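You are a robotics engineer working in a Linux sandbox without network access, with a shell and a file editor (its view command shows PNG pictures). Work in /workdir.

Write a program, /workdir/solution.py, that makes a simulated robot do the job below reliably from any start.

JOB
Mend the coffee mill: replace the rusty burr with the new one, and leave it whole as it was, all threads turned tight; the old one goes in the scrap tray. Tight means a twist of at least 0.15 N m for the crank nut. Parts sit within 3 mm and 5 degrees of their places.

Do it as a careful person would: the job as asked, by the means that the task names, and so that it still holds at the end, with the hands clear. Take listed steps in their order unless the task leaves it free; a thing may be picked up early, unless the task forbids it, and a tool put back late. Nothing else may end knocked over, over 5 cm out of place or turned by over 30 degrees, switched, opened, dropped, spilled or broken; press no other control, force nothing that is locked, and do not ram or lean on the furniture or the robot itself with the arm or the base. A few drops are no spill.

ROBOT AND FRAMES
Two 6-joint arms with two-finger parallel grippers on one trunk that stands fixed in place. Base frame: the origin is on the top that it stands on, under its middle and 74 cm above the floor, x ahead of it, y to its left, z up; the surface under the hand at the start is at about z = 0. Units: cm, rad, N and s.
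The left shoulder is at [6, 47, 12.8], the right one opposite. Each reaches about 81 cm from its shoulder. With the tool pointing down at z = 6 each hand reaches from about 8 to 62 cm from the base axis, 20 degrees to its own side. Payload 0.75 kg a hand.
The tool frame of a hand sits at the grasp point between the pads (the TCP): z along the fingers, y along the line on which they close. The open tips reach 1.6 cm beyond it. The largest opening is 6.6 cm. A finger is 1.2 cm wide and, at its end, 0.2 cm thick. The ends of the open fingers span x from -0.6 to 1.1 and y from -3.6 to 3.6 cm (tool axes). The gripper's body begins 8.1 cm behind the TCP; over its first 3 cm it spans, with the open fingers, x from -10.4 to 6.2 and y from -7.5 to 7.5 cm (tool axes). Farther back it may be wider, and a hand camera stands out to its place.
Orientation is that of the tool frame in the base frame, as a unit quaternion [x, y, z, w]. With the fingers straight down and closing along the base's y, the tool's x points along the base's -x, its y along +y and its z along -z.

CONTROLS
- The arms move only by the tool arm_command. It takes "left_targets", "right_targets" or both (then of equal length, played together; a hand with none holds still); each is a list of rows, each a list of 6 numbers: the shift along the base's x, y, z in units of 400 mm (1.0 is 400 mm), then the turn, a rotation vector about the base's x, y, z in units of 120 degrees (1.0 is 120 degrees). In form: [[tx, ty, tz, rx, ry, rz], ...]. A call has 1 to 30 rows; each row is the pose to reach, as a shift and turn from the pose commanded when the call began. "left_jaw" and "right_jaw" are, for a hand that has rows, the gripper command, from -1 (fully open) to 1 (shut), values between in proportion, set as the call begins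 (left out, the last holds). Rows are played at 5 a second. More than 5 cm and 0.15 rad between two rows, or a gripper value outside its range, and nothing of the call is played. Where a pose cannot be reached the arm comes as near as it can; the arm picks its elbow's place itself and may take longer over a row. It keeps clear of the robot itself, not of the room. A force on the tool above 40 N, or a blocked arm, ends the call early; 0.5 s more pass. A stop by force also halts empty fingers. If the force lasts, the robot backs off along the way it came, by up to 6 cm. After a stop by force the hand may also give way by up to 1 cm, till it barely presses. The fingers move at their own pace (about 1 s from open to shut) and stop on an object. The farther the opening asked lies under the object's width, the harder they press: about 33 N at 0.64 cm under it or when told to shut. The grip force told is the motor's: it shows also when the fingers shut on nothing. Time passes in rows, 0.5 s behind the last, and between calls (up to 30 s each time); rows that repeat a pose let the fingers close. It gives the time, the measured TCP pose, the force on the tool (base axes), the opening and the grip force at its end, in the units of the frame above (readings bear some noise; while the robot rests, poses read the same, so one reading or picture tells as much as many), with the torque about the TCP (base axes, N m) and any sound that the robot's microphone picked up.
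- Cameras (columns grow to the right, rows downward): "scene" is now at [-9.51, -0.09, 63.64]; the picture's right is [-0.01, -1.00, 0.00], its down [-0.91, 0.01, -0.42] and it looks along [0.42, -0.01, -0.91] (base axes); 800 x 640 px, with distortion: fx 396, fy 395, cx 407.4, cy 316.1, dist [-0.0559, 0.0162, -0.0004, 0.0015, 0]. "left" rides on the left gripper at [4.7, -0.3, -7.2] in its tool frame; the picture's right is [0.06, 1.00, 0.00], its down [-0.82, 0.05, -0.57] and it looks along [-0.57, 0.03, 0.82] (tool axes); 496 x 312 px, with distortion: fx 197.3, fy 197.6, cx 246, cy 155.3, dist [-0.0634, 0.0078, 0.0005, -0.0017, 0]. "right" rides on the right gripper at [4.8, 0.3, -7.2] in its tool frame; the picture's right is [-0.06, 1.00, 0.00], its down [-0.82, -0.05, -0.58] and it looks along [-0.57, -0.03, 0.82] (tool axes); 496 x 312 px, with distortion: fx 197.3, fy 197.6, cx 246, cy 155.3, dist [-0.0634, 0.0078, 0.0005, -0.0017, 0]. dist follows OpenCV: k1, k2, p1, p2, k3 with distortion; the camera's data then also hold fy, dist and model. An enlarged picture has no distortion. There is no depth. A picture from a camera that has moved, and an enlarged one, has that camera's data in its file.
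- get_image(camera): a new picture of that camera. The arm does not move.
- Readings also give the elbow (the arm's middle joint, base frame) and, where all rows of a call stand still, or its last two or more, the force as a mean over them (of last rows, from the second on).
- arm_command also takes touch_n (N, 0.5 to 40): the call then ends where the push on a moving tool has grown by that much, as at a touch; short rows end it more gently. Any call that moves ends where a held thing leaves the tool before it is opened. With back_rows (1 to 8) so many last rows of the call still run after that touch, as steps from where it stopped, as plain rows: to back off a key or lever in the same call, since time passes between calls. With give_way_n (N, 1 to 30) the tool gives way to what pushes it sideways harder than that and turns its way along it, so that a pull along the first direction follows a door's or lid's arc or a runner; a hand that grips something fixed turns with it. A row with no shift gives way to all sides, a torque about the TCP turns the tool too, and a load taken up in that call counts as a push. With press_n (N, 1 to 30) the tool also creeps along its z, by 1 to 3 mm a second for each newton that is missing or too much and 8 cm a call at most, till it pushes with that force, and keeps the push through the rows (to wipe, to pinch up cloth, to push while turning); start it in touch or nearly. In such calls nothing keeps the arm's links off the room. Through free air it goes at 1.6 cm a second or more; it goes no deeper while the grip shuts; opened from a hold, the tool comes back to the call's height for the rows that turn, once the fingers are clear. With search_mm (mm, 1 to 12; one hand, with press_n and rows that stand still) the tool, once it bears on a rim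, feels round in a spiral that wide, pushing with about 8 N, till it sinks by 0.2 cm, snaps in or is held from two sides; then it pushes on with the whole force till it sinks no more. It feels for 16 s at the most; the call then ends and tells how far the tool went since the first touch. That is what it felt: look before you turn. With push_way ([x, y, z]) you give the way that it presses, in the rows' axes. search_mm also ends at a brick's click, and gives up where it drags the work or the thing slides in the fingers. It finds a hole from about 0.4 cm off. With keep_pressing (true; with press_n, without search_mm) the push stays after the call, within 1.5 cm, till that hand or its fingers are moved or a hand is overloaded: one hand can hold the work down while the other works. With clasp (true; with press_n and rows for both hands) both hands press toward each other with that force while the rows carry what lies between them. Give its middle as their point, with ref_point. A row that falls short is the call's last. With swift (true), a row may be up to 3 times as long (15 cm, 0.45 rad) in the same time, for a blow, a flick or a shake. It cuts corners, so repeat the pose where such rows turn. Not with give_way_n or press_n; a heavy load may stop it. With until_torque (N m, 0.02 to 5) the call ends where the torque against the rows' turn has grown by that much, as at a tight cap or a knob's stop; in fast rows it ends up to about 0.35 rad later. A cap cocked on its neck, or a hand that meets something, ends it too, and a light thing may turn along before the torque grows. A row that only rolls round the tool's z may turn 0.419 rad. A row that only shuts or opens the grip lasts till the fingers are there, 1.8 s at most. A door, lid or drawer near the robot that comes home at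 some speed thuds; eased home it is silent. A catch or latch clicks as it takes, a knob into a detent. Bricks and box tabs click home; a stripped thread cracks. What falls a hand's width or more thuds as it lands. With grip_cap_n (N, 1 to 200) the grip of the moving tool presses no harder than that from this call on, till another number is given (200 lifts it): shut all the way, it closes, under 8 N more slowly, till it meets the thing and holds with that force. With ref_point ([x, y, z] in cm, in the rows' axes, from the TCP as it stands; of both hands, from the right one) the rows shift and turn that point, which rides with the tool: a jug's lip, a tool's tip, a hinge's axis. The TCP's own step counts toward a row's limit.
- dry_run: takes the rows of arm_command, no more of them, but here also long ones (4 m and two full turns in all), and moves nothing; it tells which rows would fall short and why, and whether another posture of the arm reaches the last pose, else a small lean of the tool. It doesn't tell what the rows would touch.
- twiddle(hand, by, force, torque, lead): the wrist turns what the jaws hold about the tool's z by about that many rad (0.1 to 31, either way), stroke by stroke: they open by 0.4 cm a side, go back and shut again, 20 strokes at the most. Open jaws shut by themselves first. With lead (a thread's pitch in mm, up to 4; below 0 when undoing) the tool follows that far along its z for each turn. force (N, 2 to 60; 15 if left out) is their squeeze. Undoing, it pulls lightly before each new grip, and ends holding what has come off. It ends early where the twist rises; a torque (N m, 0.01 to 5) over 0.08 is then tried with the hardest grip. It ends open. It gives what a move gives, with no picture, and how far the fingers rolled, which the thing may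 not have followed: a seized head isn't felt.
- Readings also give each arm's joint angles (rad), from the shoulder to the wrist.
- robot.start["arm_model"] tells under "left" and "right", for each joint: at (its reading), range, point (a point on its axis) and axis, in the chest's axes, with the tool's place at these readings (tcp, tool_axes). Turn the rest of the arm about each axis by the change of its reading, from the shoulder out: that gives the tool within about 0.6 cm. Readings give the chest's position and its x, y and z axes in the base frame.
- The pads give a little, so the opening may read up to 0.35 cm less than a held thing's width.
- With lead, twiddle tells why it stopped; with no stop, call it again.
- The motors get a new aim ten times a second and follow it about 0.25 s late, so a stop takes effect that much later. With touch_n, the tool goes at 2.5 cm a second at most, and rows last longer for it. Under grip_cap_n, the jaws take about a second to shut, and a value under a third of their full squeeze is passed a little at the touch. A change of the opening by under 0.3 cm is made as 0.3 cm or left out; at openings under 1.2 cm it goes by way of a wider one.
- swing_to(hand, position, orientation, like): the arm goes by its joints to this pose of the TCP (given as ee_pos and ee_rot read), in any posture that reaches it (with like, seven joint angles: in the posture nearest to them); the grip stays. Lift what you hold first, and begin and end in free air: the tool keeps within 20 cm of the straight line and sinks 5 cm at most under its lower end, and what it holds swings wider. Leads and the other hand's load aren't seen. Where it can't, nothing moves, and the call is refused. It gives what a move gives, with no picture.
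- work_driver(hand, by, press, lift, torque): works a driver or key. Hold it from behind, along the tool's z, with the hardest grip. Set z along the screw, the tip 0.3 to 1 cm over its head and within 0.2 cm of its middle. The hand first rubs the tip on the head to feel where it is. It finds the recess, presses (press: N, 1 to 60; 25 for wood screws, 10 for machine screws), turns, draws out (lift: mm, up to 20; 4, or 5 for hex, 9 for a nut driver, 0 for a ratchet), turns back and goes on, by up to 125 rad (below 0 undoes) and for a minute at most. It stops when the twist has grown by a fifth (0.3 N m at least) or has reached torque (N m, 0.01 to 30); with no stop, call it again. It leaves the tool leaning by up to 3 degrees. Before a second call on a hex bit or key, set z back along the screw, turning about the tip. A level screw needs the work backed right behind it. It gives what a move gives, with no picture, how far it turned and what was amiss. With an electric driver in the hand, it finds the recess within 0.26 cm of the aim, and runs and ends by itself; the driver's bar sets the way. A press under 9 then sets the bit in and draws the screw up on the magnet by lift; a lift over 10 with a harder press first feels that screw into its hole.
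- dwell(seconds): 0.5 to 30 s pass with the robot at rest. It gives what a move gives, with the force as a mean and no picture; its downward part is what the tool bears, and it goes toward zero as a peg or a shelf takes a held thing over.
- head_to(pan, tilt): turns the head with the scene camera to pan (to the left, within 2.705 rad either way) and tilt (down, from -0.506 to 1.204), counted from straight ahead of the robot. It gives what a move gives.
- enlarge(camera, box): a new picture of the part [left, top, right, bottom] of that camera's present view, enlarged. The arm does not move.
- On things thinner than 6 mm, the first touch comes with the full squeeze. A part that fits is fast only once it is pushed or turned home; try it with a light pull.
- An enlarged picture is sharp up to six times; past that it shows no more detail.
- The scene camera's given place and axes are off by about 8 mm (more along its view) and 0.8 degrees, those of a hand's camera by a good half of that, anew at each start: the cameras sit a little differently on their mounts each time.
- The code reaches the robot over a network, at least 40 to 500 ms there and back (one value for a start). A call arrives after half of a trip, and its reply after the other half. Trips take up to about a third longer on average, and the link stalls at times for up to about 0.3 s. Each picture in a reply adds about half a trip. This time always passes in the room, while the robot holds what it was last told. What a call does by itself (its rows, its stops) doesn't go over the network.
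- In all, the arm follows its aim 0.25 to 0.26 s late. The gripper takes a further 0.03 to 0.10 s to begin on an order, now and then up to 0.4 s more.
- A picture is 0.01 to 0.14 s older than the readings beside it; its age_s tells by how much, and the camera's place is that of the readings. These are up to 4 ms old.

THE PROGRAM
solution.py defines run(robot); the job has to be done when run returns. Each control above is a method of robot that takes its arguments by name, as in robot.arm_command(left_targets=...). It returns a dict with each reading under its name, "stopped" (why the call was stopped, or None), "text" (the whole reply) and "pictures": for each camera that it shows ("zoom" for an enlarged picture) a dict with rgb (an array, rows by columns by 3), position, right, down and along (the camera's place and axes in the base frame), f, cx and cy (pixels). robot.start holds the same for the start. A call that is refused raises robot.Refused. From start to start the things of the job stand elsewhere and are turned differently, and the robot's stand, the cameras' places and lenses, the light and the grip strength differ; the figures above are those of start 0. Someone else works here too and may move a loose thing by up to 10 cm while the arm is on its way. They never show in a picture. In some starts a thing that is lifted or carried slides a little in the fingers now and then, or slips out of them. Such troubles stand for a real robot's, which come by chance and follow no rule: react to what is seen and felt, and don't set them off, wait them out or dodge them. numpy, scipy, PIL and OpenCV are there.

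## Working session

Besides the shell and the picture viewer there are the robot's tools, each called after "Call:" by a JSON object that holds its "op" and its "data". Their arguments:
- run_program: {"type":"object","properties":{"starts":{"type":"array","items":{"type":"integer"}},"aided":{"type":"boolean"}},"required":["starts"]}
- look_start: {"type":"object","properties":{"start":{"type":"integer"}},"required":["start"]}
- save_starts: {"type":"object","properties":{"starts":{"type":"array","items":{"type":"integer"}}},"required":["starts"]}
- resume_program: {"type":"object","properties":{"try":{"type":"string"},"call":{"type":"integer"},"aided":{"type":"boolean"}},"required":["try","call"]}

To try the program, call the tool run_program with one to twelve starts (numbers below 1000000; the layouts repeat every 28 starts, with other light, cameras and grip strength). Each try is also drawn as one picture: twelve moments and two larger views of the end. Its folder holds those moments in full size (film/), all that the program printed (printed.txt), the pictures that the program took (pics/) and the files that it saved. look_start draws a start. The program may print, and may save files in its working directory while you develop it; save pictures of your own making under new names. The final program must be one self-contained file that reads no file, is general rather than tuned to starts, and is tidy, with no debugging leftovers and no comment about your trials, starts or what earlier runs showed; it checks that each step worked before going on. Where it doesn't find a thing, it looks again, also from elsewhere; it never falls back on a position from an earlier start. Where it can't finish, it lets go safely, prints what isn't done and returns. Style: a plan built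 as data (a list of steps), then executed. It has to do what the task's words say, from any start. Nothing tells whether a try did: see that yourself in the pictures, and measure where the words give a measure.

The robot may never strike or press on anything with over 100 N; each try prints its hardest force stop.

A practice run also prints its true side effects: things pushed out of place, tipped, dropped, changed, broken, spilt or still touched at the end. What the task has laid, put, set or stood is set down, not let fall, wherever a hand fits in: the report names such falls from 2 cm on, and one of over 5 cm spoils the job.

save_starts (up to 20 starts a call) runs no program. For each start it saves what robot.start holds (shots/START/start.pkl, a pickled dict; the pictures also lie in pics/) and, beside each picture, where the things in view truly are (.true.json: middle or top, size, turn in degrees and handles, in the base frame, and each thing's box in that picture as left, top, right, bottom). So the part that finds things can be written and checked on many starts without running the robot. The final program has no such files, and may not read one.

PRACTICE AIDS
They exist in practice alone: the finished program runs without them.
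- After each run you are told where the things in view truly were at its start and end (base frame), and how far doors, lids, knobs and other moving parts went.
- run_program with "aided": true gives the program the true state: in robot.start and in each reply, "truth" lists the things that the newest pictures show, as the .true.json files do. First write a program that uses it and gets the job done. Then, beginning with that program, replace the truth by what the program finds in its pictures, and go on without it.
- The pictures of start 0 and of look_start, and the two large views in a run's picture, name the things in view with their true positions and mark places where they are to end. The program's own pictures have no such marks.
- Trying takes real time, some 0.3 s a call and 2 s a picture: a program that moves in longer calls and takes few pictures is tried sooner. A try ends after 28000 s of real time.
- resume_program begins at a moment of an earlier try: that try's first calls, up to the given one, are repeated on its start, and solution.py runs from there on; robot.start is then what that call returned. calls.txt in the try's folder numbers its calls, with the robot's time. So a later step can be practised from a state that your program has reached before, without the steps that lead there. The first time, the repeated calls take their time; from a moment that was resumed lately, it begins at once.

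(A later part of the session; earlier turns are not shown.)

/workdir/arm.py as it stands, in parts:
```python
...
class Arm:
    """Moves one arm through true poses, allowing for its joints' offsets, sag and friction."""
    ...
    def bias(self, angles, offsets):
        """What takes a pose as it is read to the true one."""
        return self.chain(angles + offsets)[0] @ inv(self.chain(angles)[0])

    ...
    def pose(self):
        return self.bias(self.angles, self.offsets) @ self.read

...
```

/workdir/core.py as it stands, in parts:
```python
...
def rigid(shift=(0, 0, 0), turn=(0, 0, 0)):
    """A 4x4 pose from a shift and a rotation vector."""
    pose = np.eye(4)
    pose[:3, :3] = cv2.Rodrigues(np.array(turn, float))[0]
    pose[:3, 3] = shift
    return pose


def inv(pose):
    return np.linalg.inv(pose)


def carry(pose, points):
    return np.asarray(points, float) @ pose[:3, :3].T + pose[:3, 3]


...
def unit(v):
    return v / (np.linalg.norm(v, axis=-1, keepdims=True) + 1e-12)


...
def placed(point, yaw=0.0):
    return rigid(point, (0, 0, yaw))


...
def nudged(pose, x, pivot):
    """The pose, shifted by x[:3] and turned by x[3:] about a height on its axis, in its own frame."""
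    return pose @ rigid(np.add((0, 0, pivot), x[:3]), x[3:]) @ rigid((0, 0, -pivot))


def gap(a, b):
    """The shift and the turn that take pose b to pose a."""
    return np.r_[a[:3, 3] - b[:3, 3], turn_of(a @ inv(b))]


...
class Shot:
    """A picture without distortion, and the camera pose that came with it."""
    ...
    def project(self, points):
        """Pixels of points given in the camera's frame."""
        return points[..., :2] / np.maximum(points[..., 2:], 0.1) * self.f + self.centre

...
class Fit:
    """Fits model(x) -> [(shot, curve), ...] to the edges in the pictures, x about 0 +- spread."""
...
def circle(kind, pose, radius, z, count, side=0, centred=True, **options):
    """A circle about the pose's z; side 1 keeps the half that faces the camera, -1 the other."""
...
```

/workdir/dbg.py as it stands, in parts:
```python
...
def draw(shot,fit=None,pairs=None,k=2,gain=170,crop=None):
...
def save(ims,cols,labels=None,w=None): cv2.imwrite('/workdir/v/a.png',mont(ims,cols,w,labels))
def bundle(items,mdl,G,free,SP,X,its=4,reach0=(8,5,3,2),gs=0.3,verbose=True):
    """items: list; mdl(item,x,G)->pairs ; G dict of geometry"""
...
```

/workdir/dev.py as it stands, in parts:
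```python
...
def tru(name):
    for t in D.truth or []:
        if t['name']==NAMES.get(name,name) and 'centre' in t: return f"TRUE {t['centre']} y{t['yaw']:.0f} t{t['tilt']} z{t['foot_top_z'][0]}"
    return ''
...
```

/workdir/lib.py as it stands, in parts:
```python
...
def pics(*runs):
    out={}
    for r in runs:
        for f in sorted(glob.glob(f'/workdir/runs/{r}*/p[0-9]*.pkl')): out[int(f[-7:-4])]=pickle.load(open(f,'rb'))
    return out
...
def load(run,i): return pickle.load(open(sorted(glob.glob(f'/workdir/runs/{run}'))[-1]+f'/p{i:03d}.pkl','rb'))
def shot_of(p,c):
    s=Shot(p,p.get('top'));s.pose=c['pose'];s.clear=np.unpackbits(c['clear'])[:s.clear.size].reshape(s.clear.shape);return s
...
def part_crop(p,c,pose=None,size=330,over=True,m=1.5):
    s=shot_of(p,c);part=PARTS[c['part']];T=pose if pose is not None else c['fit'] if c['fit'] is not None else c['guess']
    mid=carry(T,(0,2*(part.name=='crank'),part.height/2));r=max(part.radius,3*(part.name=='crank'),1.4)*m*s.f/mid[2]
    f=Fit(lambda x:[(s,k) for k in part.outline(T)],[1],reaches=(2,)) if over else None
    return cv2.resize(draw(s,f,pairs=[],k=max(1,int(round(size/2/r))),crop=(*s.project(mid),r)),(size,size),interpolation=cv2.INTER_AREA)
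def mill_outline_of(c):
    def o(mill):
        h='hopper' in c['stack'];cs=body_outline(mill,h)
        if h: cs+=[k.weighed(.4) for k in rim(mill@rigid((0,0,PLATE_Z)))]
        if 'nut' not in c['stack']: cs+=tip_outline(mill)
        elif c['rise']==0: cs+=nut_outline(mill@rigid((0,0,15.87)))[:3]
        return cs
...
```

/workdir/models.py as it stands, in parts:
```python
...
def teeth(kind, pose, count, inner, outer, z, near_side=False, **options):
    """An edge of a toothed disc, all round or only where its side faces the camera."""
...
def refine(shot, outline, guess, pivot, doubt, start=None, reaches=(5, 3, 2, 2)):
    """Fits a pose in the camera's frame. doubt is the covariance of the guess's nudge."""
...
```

```bash
cd /workdir && cut -c1-150 runs/022_start0/log.txt | sed -n '1,/STEP 12/p' | grep -v "shut\| at r" ; sed -n '/^29[5-9]\|^30[0-6]/p' runs/022_start0/calls.txt | tr '\n' ';'; ls runs/022_start0 | grep -v '^p[0-9]' | tr '\n' ' '
```

```text
STEP 9 install hopper call=227 t=0 pics=59
  p60 see hopper sh=0.78 su=194 li=0.99 [ 30.5  -20.63  -0.04] [-0.2  0.2 -1.3] TRUE [29.9, -20.3, 2.8] y89 t0 z0.0
  p61 held hopper sh=0.72 su=118 li=1.00 [ 0.35 -0.05  5.52] [  -0.2    0.7 -180. ] TRUE [29.9, -20.3, 5.8] y89 t0 z3.0
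  p62 held hopper sh=0.79 su=130 li=1.00 [ 0.34 -0.07  5.52] [ -0.1   0.9 179.9] TRUE [14.8, -13.2, 22.0] y90 t0 z19.2
  p63 mill r  sh=0.92 su=95 d=[-0.03  0.03  0.02  0.24  0.01  0.04] at=[15.07 -5.08 -0.  ] 0.0 TRUE [14.5, -5.0, 8.6] y90 t0 z0.0
 over r c243 t=460 p=[15.42 -5.06 23.36] err=[ 0.02  0.03  0.    0.06  0.24 -0.02] F=[ 0.9  3.  -0.6] Tz=-0.01 o=1.76 g=12.5  
 in r c244 t=463 p=[15.45 -5.09 21.89] err=[ 0.05  0.01  0.03  0.18  0.   -0.03] F=[ 0.1 -1.  -4.3] Tz=0.03 o=1.76 g=12.7  
  p64 held hopper sh=0.75 su=124 li=1.00 [ 0.32 -0.05  5.53] [  0.2   0.6 179.5] TRUE [14.5, -5.0, 19.2] y90 t1 z16.3
  p65 mill r  sh=1.00 su=22 d=[ 0.01  0.   -0.01 -0.   -0.01  0.  ] at=[15.07 -5.08 -0.01] 0.0 TRUE [14.5, -5.0, 8.6] y90 t0 z0.0
 foot [ 0.07  0.08 16.38] [-0.27 -0.59]
 seat r c247 t=468 p=[15.4  -5.19 12.71] err=[-0.   -0.1  -0.08  0.27  0.01 -0.16] F=[-0.1  2.4  0.1] Tz=0.0 o=1.76 g=12.8  
  p66 mill r  sh=0.87 su=117 d=[-0.01  0.   -0.01 -0.04  0.03 -0.  ] at=[15.07 -5.07 -0.  ] 0.0 TRUE [14.5, -5.0, 8.6] y90 t0 z0.0
  p66 see hopper sh=0.72 su=186 li=0.96 [15.07 -5.13  7.34] [ 0.   0.2 -0.5] TRUE [14.5, -5.1, 10.1] y89 t0 z7.3
 sits [ 0.   -0.06  0.07]
STEP 10 install sleeve call=250 t=472 pics=66
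  p67 see sleeve sh=0.93 su=116 li=0.91 [  8.56 -19.05  -0.01] [0.1 0.1 0.4] TRUE [8.1, -19.0, 0.9] y90 t0 z0.0
  p68 held sleeve sh=0.72 su=68 li=0.70 [0.2  0.03 2.07] [   0.4   -0.6 -179.8] TRUE [8.1, -19.1, 3.9] y90 t1 z2.9
  p69 held sleeve sh=0.76 su=72 li=0.71 [0.19 0.03 2.09] [   0.2   -0.6 -179.8] TRUE [16.7, -5.3, 20.3] y90 t1 z19.4
  p70 mill r  sh=0.91 su=120 d=[ 0.03 -0.01 -0.02 -0.02 -0.03 -0.  ] at=[15.08 -5.1  -0.01] 0.0 TRUE [14.5, -5.0, 8.6] y90 t0 z0.0
 over r c264 t=496 p=[15.31 -5.11 19.95] err=[ 0.03 -0.01  0.03  0.05  0.01 -0.05] F=[-1.1 -0.8 -1.9] Tz=0.04 o=1.72 g=15.5  
 in r c265 t=499 p=[15.34 -5.06 18.68] err=[ 0.05  0.05  0.26  0.39  0.   -0.07] F=[ 0.2  0.7 -0.8] Tz=0.0 o=1.72 g=15.8  
  p71 held sleeve sh=0.75 su=71 li=0.76 [0.2  0.02 2.07] [   0.3   -0.4 -179.8] TRUE [14.5, -4.9, 17.5] y90 t1 z16.6
  p72 mill r  sh=0.92 su=54 d=[-0.02 -0.04  0.01  0.04  0.06 -0.06] at=[15.07 -5.12  0.01] -0.0 TRUE [14.5, -5.0, 8.6] y90 t0 z0.0
 foot [ 0.04  0.1  16.64] [-0.15 -0.28]
 seat r c268 t=503 p=[15.3  -5.09 13.78] err=[0.02 0.04 0.04 0.34 0.19 0.21] F=[-0.1  3.8  2. ] Tz=-0.03 o=1.72 g=16.3  
  p73 mill r  sh=0.87 su=115 d=[ 0.    0.02 -0.   -0.04  0.03  0.05] at=[15.09 -5.08 -0.  ] 0.0 TRUE [14.5, -5.0, 8.6] y90 t0 z0.0
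  p73 see sleeve sh=0.84 su=104 li=0.85 [15.09 -5.07 11.8 ] [0.2 0.5 0. ] TRUE [14.5, -5.0, 12.6] y90 t0 z11.7
 sits [-0.    0.01  0.13]
STEP 11 install ring call=271 t=506 pics=73
  p74 see ring sh=0.88 su=96 li=0.82 [ 21.75 -18.94   0.04] [-0.1  0.1 -0.3] TRUE [21.3, -18.7, 0.5] y90 t0 z0.0
  p75 held ring sh=0.79 su=84 li=0.96 [0.09 0.01 1.82] [   0.1    0.5 -179.8] TRUE [21.1, -19.0, 3.4] y90 t0 z2.9
  p76 held ring sh=0.82 su=87 li=1.00 [0.09 0.01 1.82] [  -0.1    0.5 -179.9] TRUE [16.5, -5.0, 20.0] y90 t0 z19.5
  p77 mill r  sh=0.91 su=115 d=[ 0.03 -0.   -0.02 -0.05 -0.07  0.03] at=[15.09 -5.09 -0.01] 0.1 TRUE [14.5, -5.0, 8.6] y90 t0 z0.0
 over r c286 t=532 p=[15.22 -5.09 19.59] err=[ 0.04  0.02 -0.06  0.2  -0.17  0.07] F=[-0.5  0.2 -1.4] Tz=0.01 o=3.74 g=12.5  
 in r c287 t=534 p=[15.16 -5.2  18.07] err=[-0.02 -0.09 -0.08  0.09  0.17  0.06] F=[-0.4  0.2 -1.8] Tz=0.03 o=3.74 g=12.3  
  p78 held ring sh=0.76 su=81 li=0.99 [0.09 0.   1.81] [  -0.2    0.6 -179.9] TRUE [14.5, -5.1, 16.8] y90 t0 z16.3
  p79 mill r  sh=0.90 su=51 d=[-0.02 -0.01  0.    0.07  0.09 -0.05] at=[15.09 -5.11  0.  ] 0.0 TRUE [14.5, -5.0, 8.6] y90 t0 z0.0
 foot [-0.01 -0.03 16.26] [ 0.2  -0.08]
 seat r c290 t=537 p=[15.19 -5.15 15.13] err=[ 0.02 -0.02 -0.15  0.2   0.16  0.01] F=[-0.2  4.7  3.1] Tz=-0.05 o=3.74 g=12.2  
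  p80 mill r  sh=0.88 su=128 d=[ 0.02  0.    0.01 -0.05 -0.08  0.04] at=[15.09 -5.09  0.01] 0.1 TRUE [14.5, -5.0, 8.6] y90 t0 z0.0
  p80 see ring sh=0.69 su=78 li=0.89 [15.15 -5.1  13.36] [ 0.1 -0.2 -0. ] TRUE [14.5, -5.0, 14.0] y90 t0 z13.5
 sits [ 0.06 -0.01 -0.12]
STEP 12 install crank call=293 t=540 pics=80
295 544.7 s enlarge;296 547.0 s arm_command;297 548.7 s arm_command;298 550.7 s arm_command;299 552.4 s arm_command;300 553.7 s arm_command;301 554.9 s arm_command;302 556.6 s arm_command;303 559.1 s arm_command;304 561.9 s arm_command;305 562.0 s enlarge;306 564.6 s arm_command;calls.txt film film.png log.txt pics printed.txt s10.pkl s11.pkl s12.pkl s13.pkl s14.pkl s15.pkl s9.pkl solution.py 
```

View /workdir/runs/022_start0/film.png

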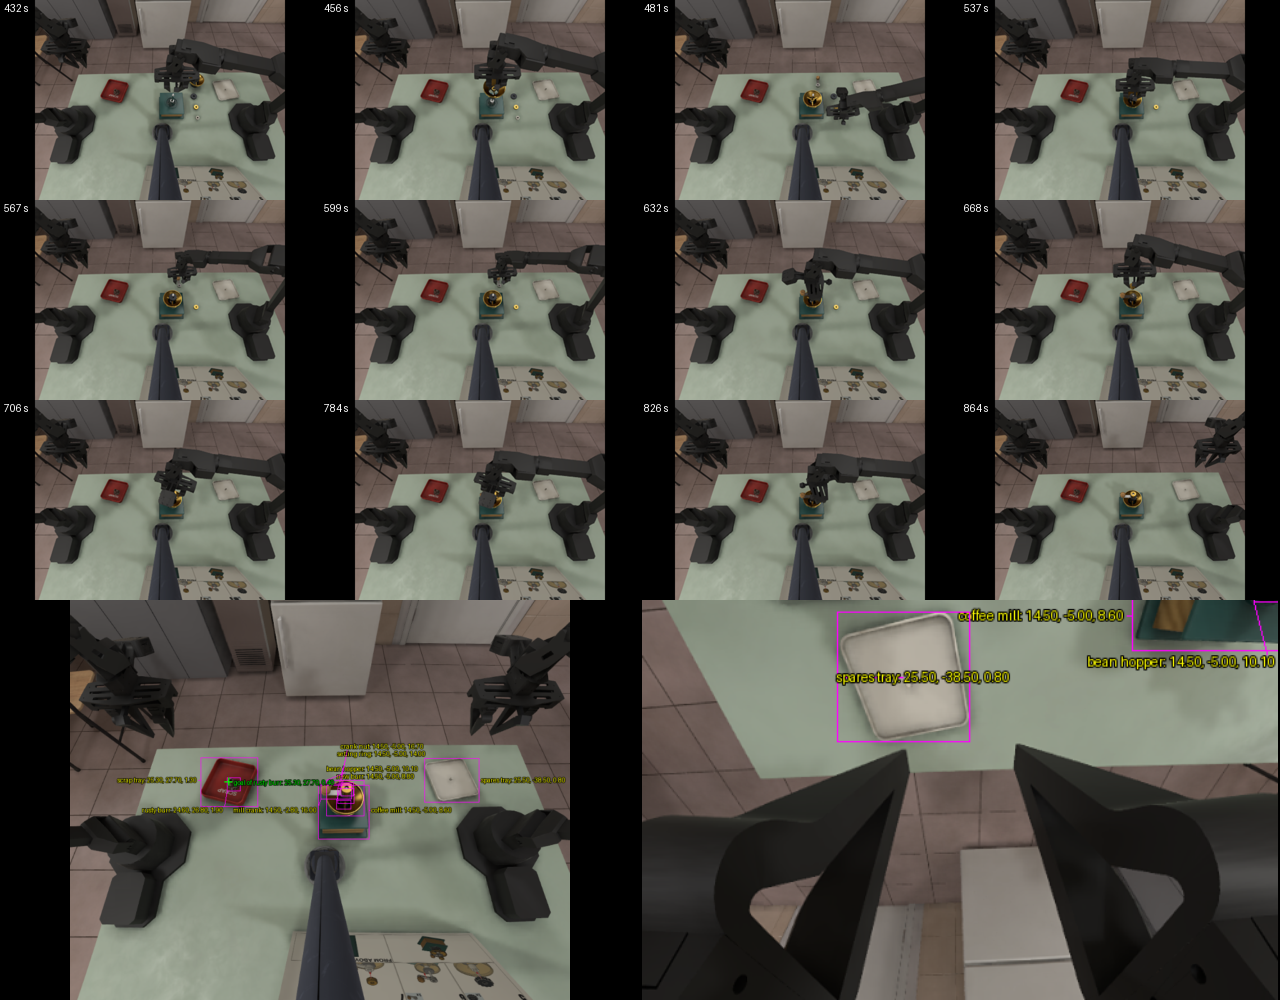

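```bash
cd /workdir && cat > t16.py <<'E'
from lib import *
from scipy.optimize import least_squares
class R: pass
def arm(start,name):
    st=pickle.load(open(f'shots/{start}/start.pkl','rb'));a=Arm.__new__(Arm);a.model=st['arm_model'][name];a.chest=rigid(st['chest position']);return a
def sights(runs,name):
    out=[]
    for i,p in sorted(pics(*runs).items()):
        if 'hand' in p and p['hand']['name']==name:
            for c in p['calls'][:1]:
                if c['kind']=='mill':
                    s=shot_of(p,c);h=p['hand']
                    f=refine(s,mill_outline_of(c),c['fit'],12,np.diag(np.square([.3]*3+[.02]*3)),None,(3,2,2))
                    if f.share>.62 and f.support>20: out.append(dict(i=i,read=Shot(p).pose@inv(h['given']),h=h,fit=f.pose@rigid((0,0,12)),W=np.linalg.cholesky(inv(f.doubt*2+np.diag(np.square([.01]*3+[.0005]*3)))).T))
    return out
def solve(A,S,mode):
    def res(x,raw=False):
        r=[]
        for s in S:
            h=s['h'];off=x[:6]+x[15:21]*(h['angles']-S[0]['h']['angles'])
            cam=A.bias(h['angles'],off)@s['read']@rigid(x[9:12])@h['mount']@rigid(turn=x[12:15])
            g=gap(inv(s['fit'])@inv(cam)@placed((*x[6:8],0),x[8])@rigid((0,0,12)),np.eye(4))
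            r.append(g if raw else s['W']@g)
        if raw: return np.array(r)
        return np.r_[np.concatenate(r),x[:6]/.035,x[9:12]/(.2 if 'm' in mode else 1e-5),x[12:15]/(.007 if 'm' in mode else 1e-7),x[15:21]/(.01 if 'g' in mode else 1e-7)]
    x=np.zeros(21);x[6:8]=S[0]['h']['mill'][:2,3];o=least_squares(res,x,loss='soft_l1',x_scale='jac');x=o.x
    print(mode,'cost',round(o.cost),'off',np.degrees(x[:6]),'mill',x[6:8],np.degrees(x[8:9]),'mount',x[9:12],np.degrees(x[12:15]),'gain%',x[15:21]*100)
    return res(x,True)
if __name__=='__main__':
  for start,runs,name in ((0,('020_start0','022_start0'),'right'),(2,('020_start2',),'left')):
    A=arm(start,name);S=sights(runs,name);print(len(S))
    R=[solve(A,S,m) for m in ('-','m','mg')]
    for k in list(range(0,len(S),4)): print(S[k]['i'],np.degrees(S[k]['h']['angles']).round(0),*[r[k]*[10,10,10,57,57,57] for r in R[:2]])
E
python t16.py
```

```text
47
- cost 358 off [ 0.    0.41  0.13 -2.07 -1.   -2.62] mill [15.12 -5.19] [-0.39] mount [0. 0. 0.] [0. 0. 0.] gain% [-0. -0. -0. -0.  0.  0.]
m cost 102 off [-0.    0.34 -0.39 -2.13 -0.21 -2.62] mill [15.11 -5.3 ] [-0.44] mount [ 0.04 -0.03  0.32] [-0.03  0.26  0.17] gain% [-0. -0. -0. -0. -0.  0.]
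mg cost 90 off [-0.    0.89 -1.63 -2.06  0.42 -2.5 ] mill [15.14 -5.06] [-0.48] mount [ 0.04 -0.03  0.56] [-0.02  0.27  0.15] gain% [-0.97 -1.39 -0.24 -2.86 -1.47  0.04]
3 [81. 14. 69.  0. 98. 81.] [-0.26 -0.38 -0.27  0.17 -0.04  0.08] [-0.2  -0.22 -0.29  0.07  0.02  0.04]
9 [ 78.  17.  69.   2.  96. 162.] [ 0.43 -0.54 -0.28 -0.06 -0.26 -0.02] [-0.24 -0.29 -0.43  0.14  0.06 -0.08]
13 [ 78.  13.  81.   2.  86. 160.] [ 0.55  0.51  0.09 -0.3  -0.24 -0.04] [ 0.04  0.15  0.04 -0.1   0.08 -0.11]
17 [ 78.  13.  81.   2.  87. 160.] [ 1.06  0.43  0.6  -0.7   0.02  0.04] [ 0.55  0.12  0.56 -0.5   0.34 -0.03]
25 [ 77.  10.  77.   2.  94. -10.] [-0.6  -0.88  0.15  0.    0.22  0.04] [ 0.01 -0.02  0.17  0.18 -0.08 -0.01]
45 [80. 12. 74.  2. 94. 83.] [ 0.07  0.   -0.27  0.19  0.02  0.04] [ 0.22 -0.04 -0.33  0.09  0.08 -0.02]
66 [77. 12. 76.  2. 92. 80.] [-0.05  0.06 -0.02  0.08 -0.14  0.05] [ 0.16 -0.13 -0.04 -0.01 -0.08 -0.01]
77 [75. 14. 74.  2. 92. 78.] [-0.48  0.14  0.22  0.11  0.02  0.01] [-0.19 -0.    0.2   0.02  0.06 -0.05]
88 [ 78.  14.  79.   2.  88. -10.] [-0.33  0.05  0.08 -0.28  0.26  0.13] [ 0.    0.51  0.01 -0.11 -0.03  0.08]
96 [ 76.  14.  78.   5.  90. -81.] [ 0.32 -0.68 -0.01 -0.65  0.05  0.18] [ 0.28  0.08 -0.07 -0.17 -0.1   0.07]
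100 [ 78.  13.  81.   2.  86. -79.] [ 0.21 -0.24 -0.   -0.77  0.04  0.18] [-0.05  0.29 -0.04 -0.29 -0.09  0.11]
104 [ 78.  12.  82.   2.  85. -79.] [ 0.43 -0.25  0.11 -0.72  0.09  0.13] [ 0.13  0.22  0.1  -0.23 -0.04  0.07]
22
- cost 142 off [ 0.   -0.01  0.2   1.94  0.06  5.54] mill [18.88  4.75] [4.4] mount [-0.  0.  0.] [-0.  0.  0.] gain% [-0. -0. -0. -0.  0.  0.]
m cost 40 off [ 0.   -0.61  0.84  2.    0.01  1.  ] mill [18.77  4.94] [-0.18] mount [-0.06  0.04  0.14] [-0.02  0.13  0.01] gain% [-0. -0.  0.  0.  0.  0.]
mg cost 36 off [ 0.   -0.58  1.19  1.99 -0.31  1.09] mill [18.78  4.92] [-0.17] mount [-0.05  0.04 -0.09] [-0.03  0.12  0.01] gain% [-0.23  0.08  0.42  0.15  1.11  0.1 ]
3 [ 76.  19.  60.   0. 101.  74.] [ 1.97 -0.71  0.06 -0.06  0.12  0.15] [0.34 0.1  0.09 0.01 0.07 0.06]
10 [ 71.  17.  69.  -2.  94. -90.] [-1.02  0.62 -0.88  0.03 -0.14 -0.01] [-0.27 -0.12 -0.82  0.16 -0.2  -0.1 ]
14 [ 73.  17.  77.  -2.  86. -88.] [-0.19  0.28 -0.24 -0.55  0.22  0.12] [ 0.07  0.41 -0.16 -0.43  0.19  0.02]
18 [ 73.  17.  76.  -2.  87. -88.] [ 0.03  0.14 -0.04 -0.62  0.22  0.11] [ 0.27  0.31  0.05 -0.48  0.19  0.01]
26 [ 73.  14.  72.  -2.  94. -19.] [-0.45  0.   -0.16 -0.    0.06  0.1 ] [-0.16 -0.06  0.07  0.01  0.1   0.01]
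46 [75. 16. 69. -2. 95. 74.] [0.75 0.31 0.06 0.17 0.   0.21] [ 0.    0.    0.2   0.07 -0.07  0.12]
```

```bash
cd /workdir && cat > t17.py <<'E'
from lib import *
ims=[];lab=[]
for run,idx in (('020_start0',[45,46,48,49,55,57,58,59]),('020_start2',[58,59])):
    for i in idx:
        p=load(run,i)
        for c in p['calls']:
            if 'burr' in c.get('part',''): ims.append(part_crop(p,c,size=360,over=False,m=1.25));lab.append(f"{run[-1]} {i} {tru(p,c['part'])['yaw']}")
save(ims,5,lab)
E
python t17.py
```

```text
(no output)
```

View /workdir/v/a.png

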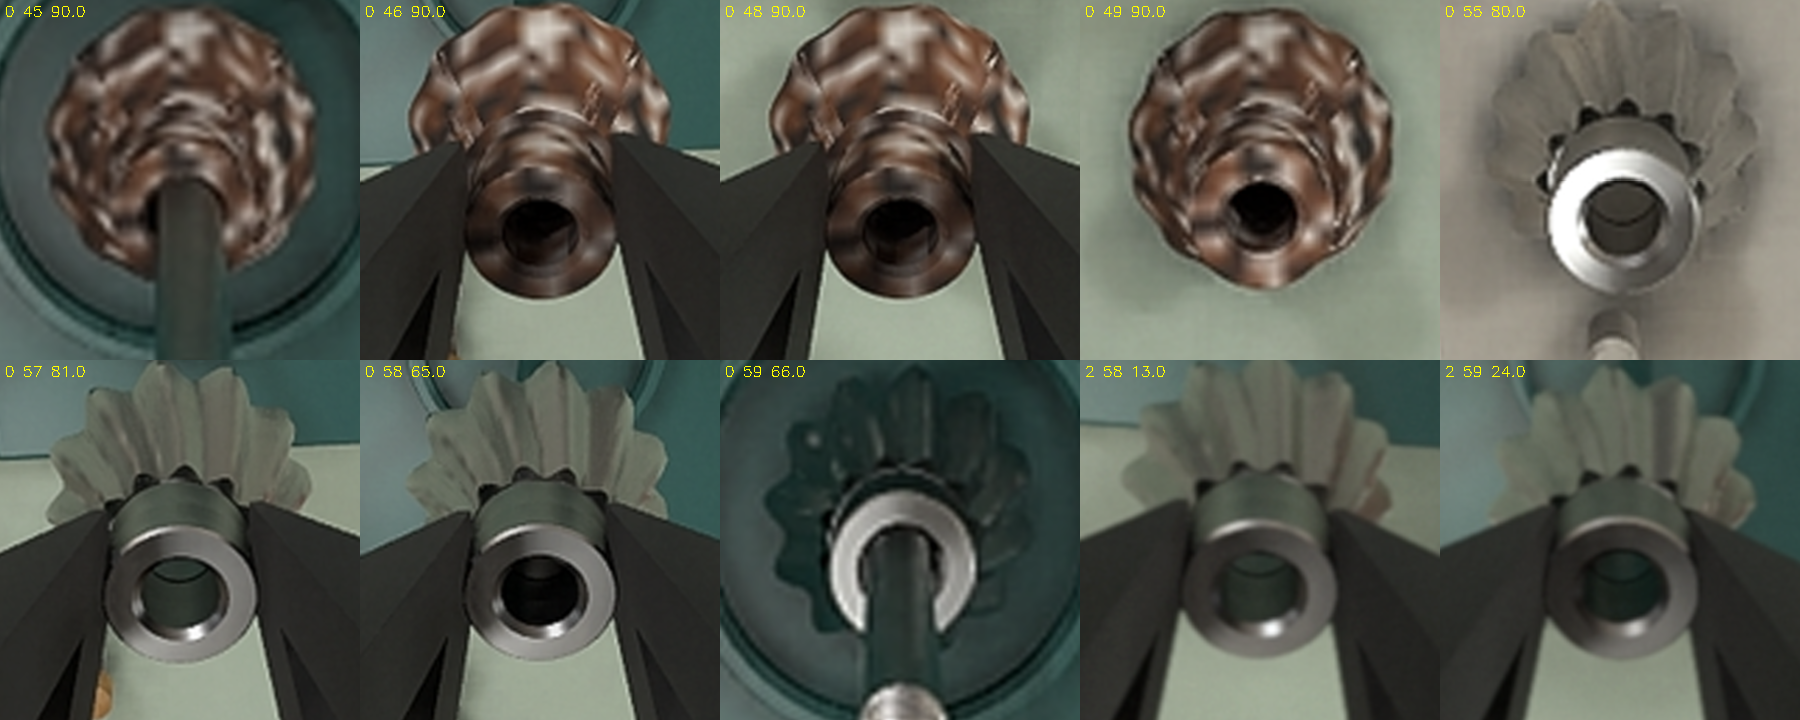

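```bash
cd /workdir && cat > t18.py <<'E'
from lib import *
items=[]
for run in ['020_start0','020_start2']+[r[5:] for r in sorted(glob.glob('runs/019_*'))]:
    for i,p in pics(run+'/../'+run).items() if 0 else [(int(f[-7:-4]),pickle.load(open(f,'rb'))) for f in sorted(glob.glob(f'runs/{run}/p[0-9]*.pkl'))]:
        for c in p['calls']:
            if c.get('part')=='new burr' and c['fit'] is not None: items.append((shot_of(p,c),c,run,i))
def outl(pose,G):
    t=teeth("any",pose,12,G['in'],G['out'],G['z'],True);t.seen=t.seen&(np.sum((t.points-pose[:3,3])*unit(t.points-pose[:3,2]*(t.points@pose[:3,2])[:,None]),1)<0);t.weight=1.5
    return [circle("any",pose,G['r'],2.97,48),t,circle("any",pose,G['b1'],3,32),circle("any",pose,G['b2'],2.88,24,weight=.5)]
G=dict(z=0.02,r=.886,b1=.572,b2=.452);G['in']=1.6;G['out']=1.95
X=[]
for s,c,_,_ in items:
    best=max((Fit(lambda x:[(s,k) for k in outl(nudged(c['fit']@placed((0,0,0),y),x,3),G)],[.2,.2,.3,.03,.03,.1],reaches=(4,3,2)) for y in np.arange(6)*np.pi/36 for c['y'] in [y]),key=lambda f:(f.support))
    sc=[(Fit(lambda x:[(s,k) for k in outl(nudged(c['fit']@placed((0,0,0),y),x,3),G)],[.2,.2,.3,.03,.03,.1],reaches=(4,3,2)),y) for y in np.arange(6)*np.pi/36]
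    f,y=max(sc,key=lambda t:t[0].support);c['P']=c['fit']@placed((0,0,0),y);X.append(f.x)
G,F=bundle(items,lambda it,x,G:[(it[0],k) for k in outl(nudged(it[1]['P'],x,3),G)],G,['in','out','b1','b2'],[.2,.2,.3,.03,.03,.1],X,reach0=(4,3,2))
ims=[];lab=[]
for (s,c,run,i),f in zip(items,F):
    P=nudged(c['P'],f.x,3)
    if c['kind']=='held': Q=c['mount']@P;print(run,i,Q[:3,3],np.degrees(Q[:2,2]),round(f.share,2),(c['mount']@c['fit'])[:3,3])
    mid=carry(P,(0,0,1.3));r=2.6*s.f/mid[2];ims.append(cv2.resize(draw(s,f,k=4,crop=(*s.project(mid),r)),(260,260)));lab.append(f'{f.share:.2f}')
save(ims[:21],7,lab[:21])
E
python t18.py
```

```text
{'in': (1.629, 0.007), 'out': (1.985, 0.008), 'b1': (0.55, 0.001), 'b2': (0.467, 0.002)} share 0.81 rms 0.38
020_start0 56 [0.15 0.   3.63] [-1.34  0.09] 0.89 [0.14 0.01 3.65]
020_start0 57 [ 0.2  -0.    3.41] [0.7 0.3] 0.9 [0.13 0.02 3.67]
020_start0 58 [0.17 0.02 3.48] [ 1.18 -0.24] 0.88 [0.14 0.06 3.62]
020_start2 52 [-0.15  0.04  3.85] [ 1.96 -0.75] 0.76 [-0.19  0.04  3.93]
020_start2 54 [0.1  0.01 3.69] [-1.14 -0.  ] 0.87 [0.11 0.05 3.68]
020_start2 57 [0.16 0.03 3.71] [-1.12 -0.05] 0.8 [0.08 0.11 3.79]
020_start2 58 [0.18 0.01 3.69] [-1.15  0.22] 0.77 [-0.08  0.09  3.9 ]
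020_start2 59 [0.1  0.05 3.6 ] [ 2.7  -0.53] 0.72 [0.05 0.04 3.71]
020_start2 60 [0.1  0.04 3.62] [ 2.56 -0.41] 0.8 [0.06 0.05 3.67]
020_start2 61 [0.09 0.06 3.62] [ 2.72 -0.67] 0.75 [0.07 0.04 3.69]
```

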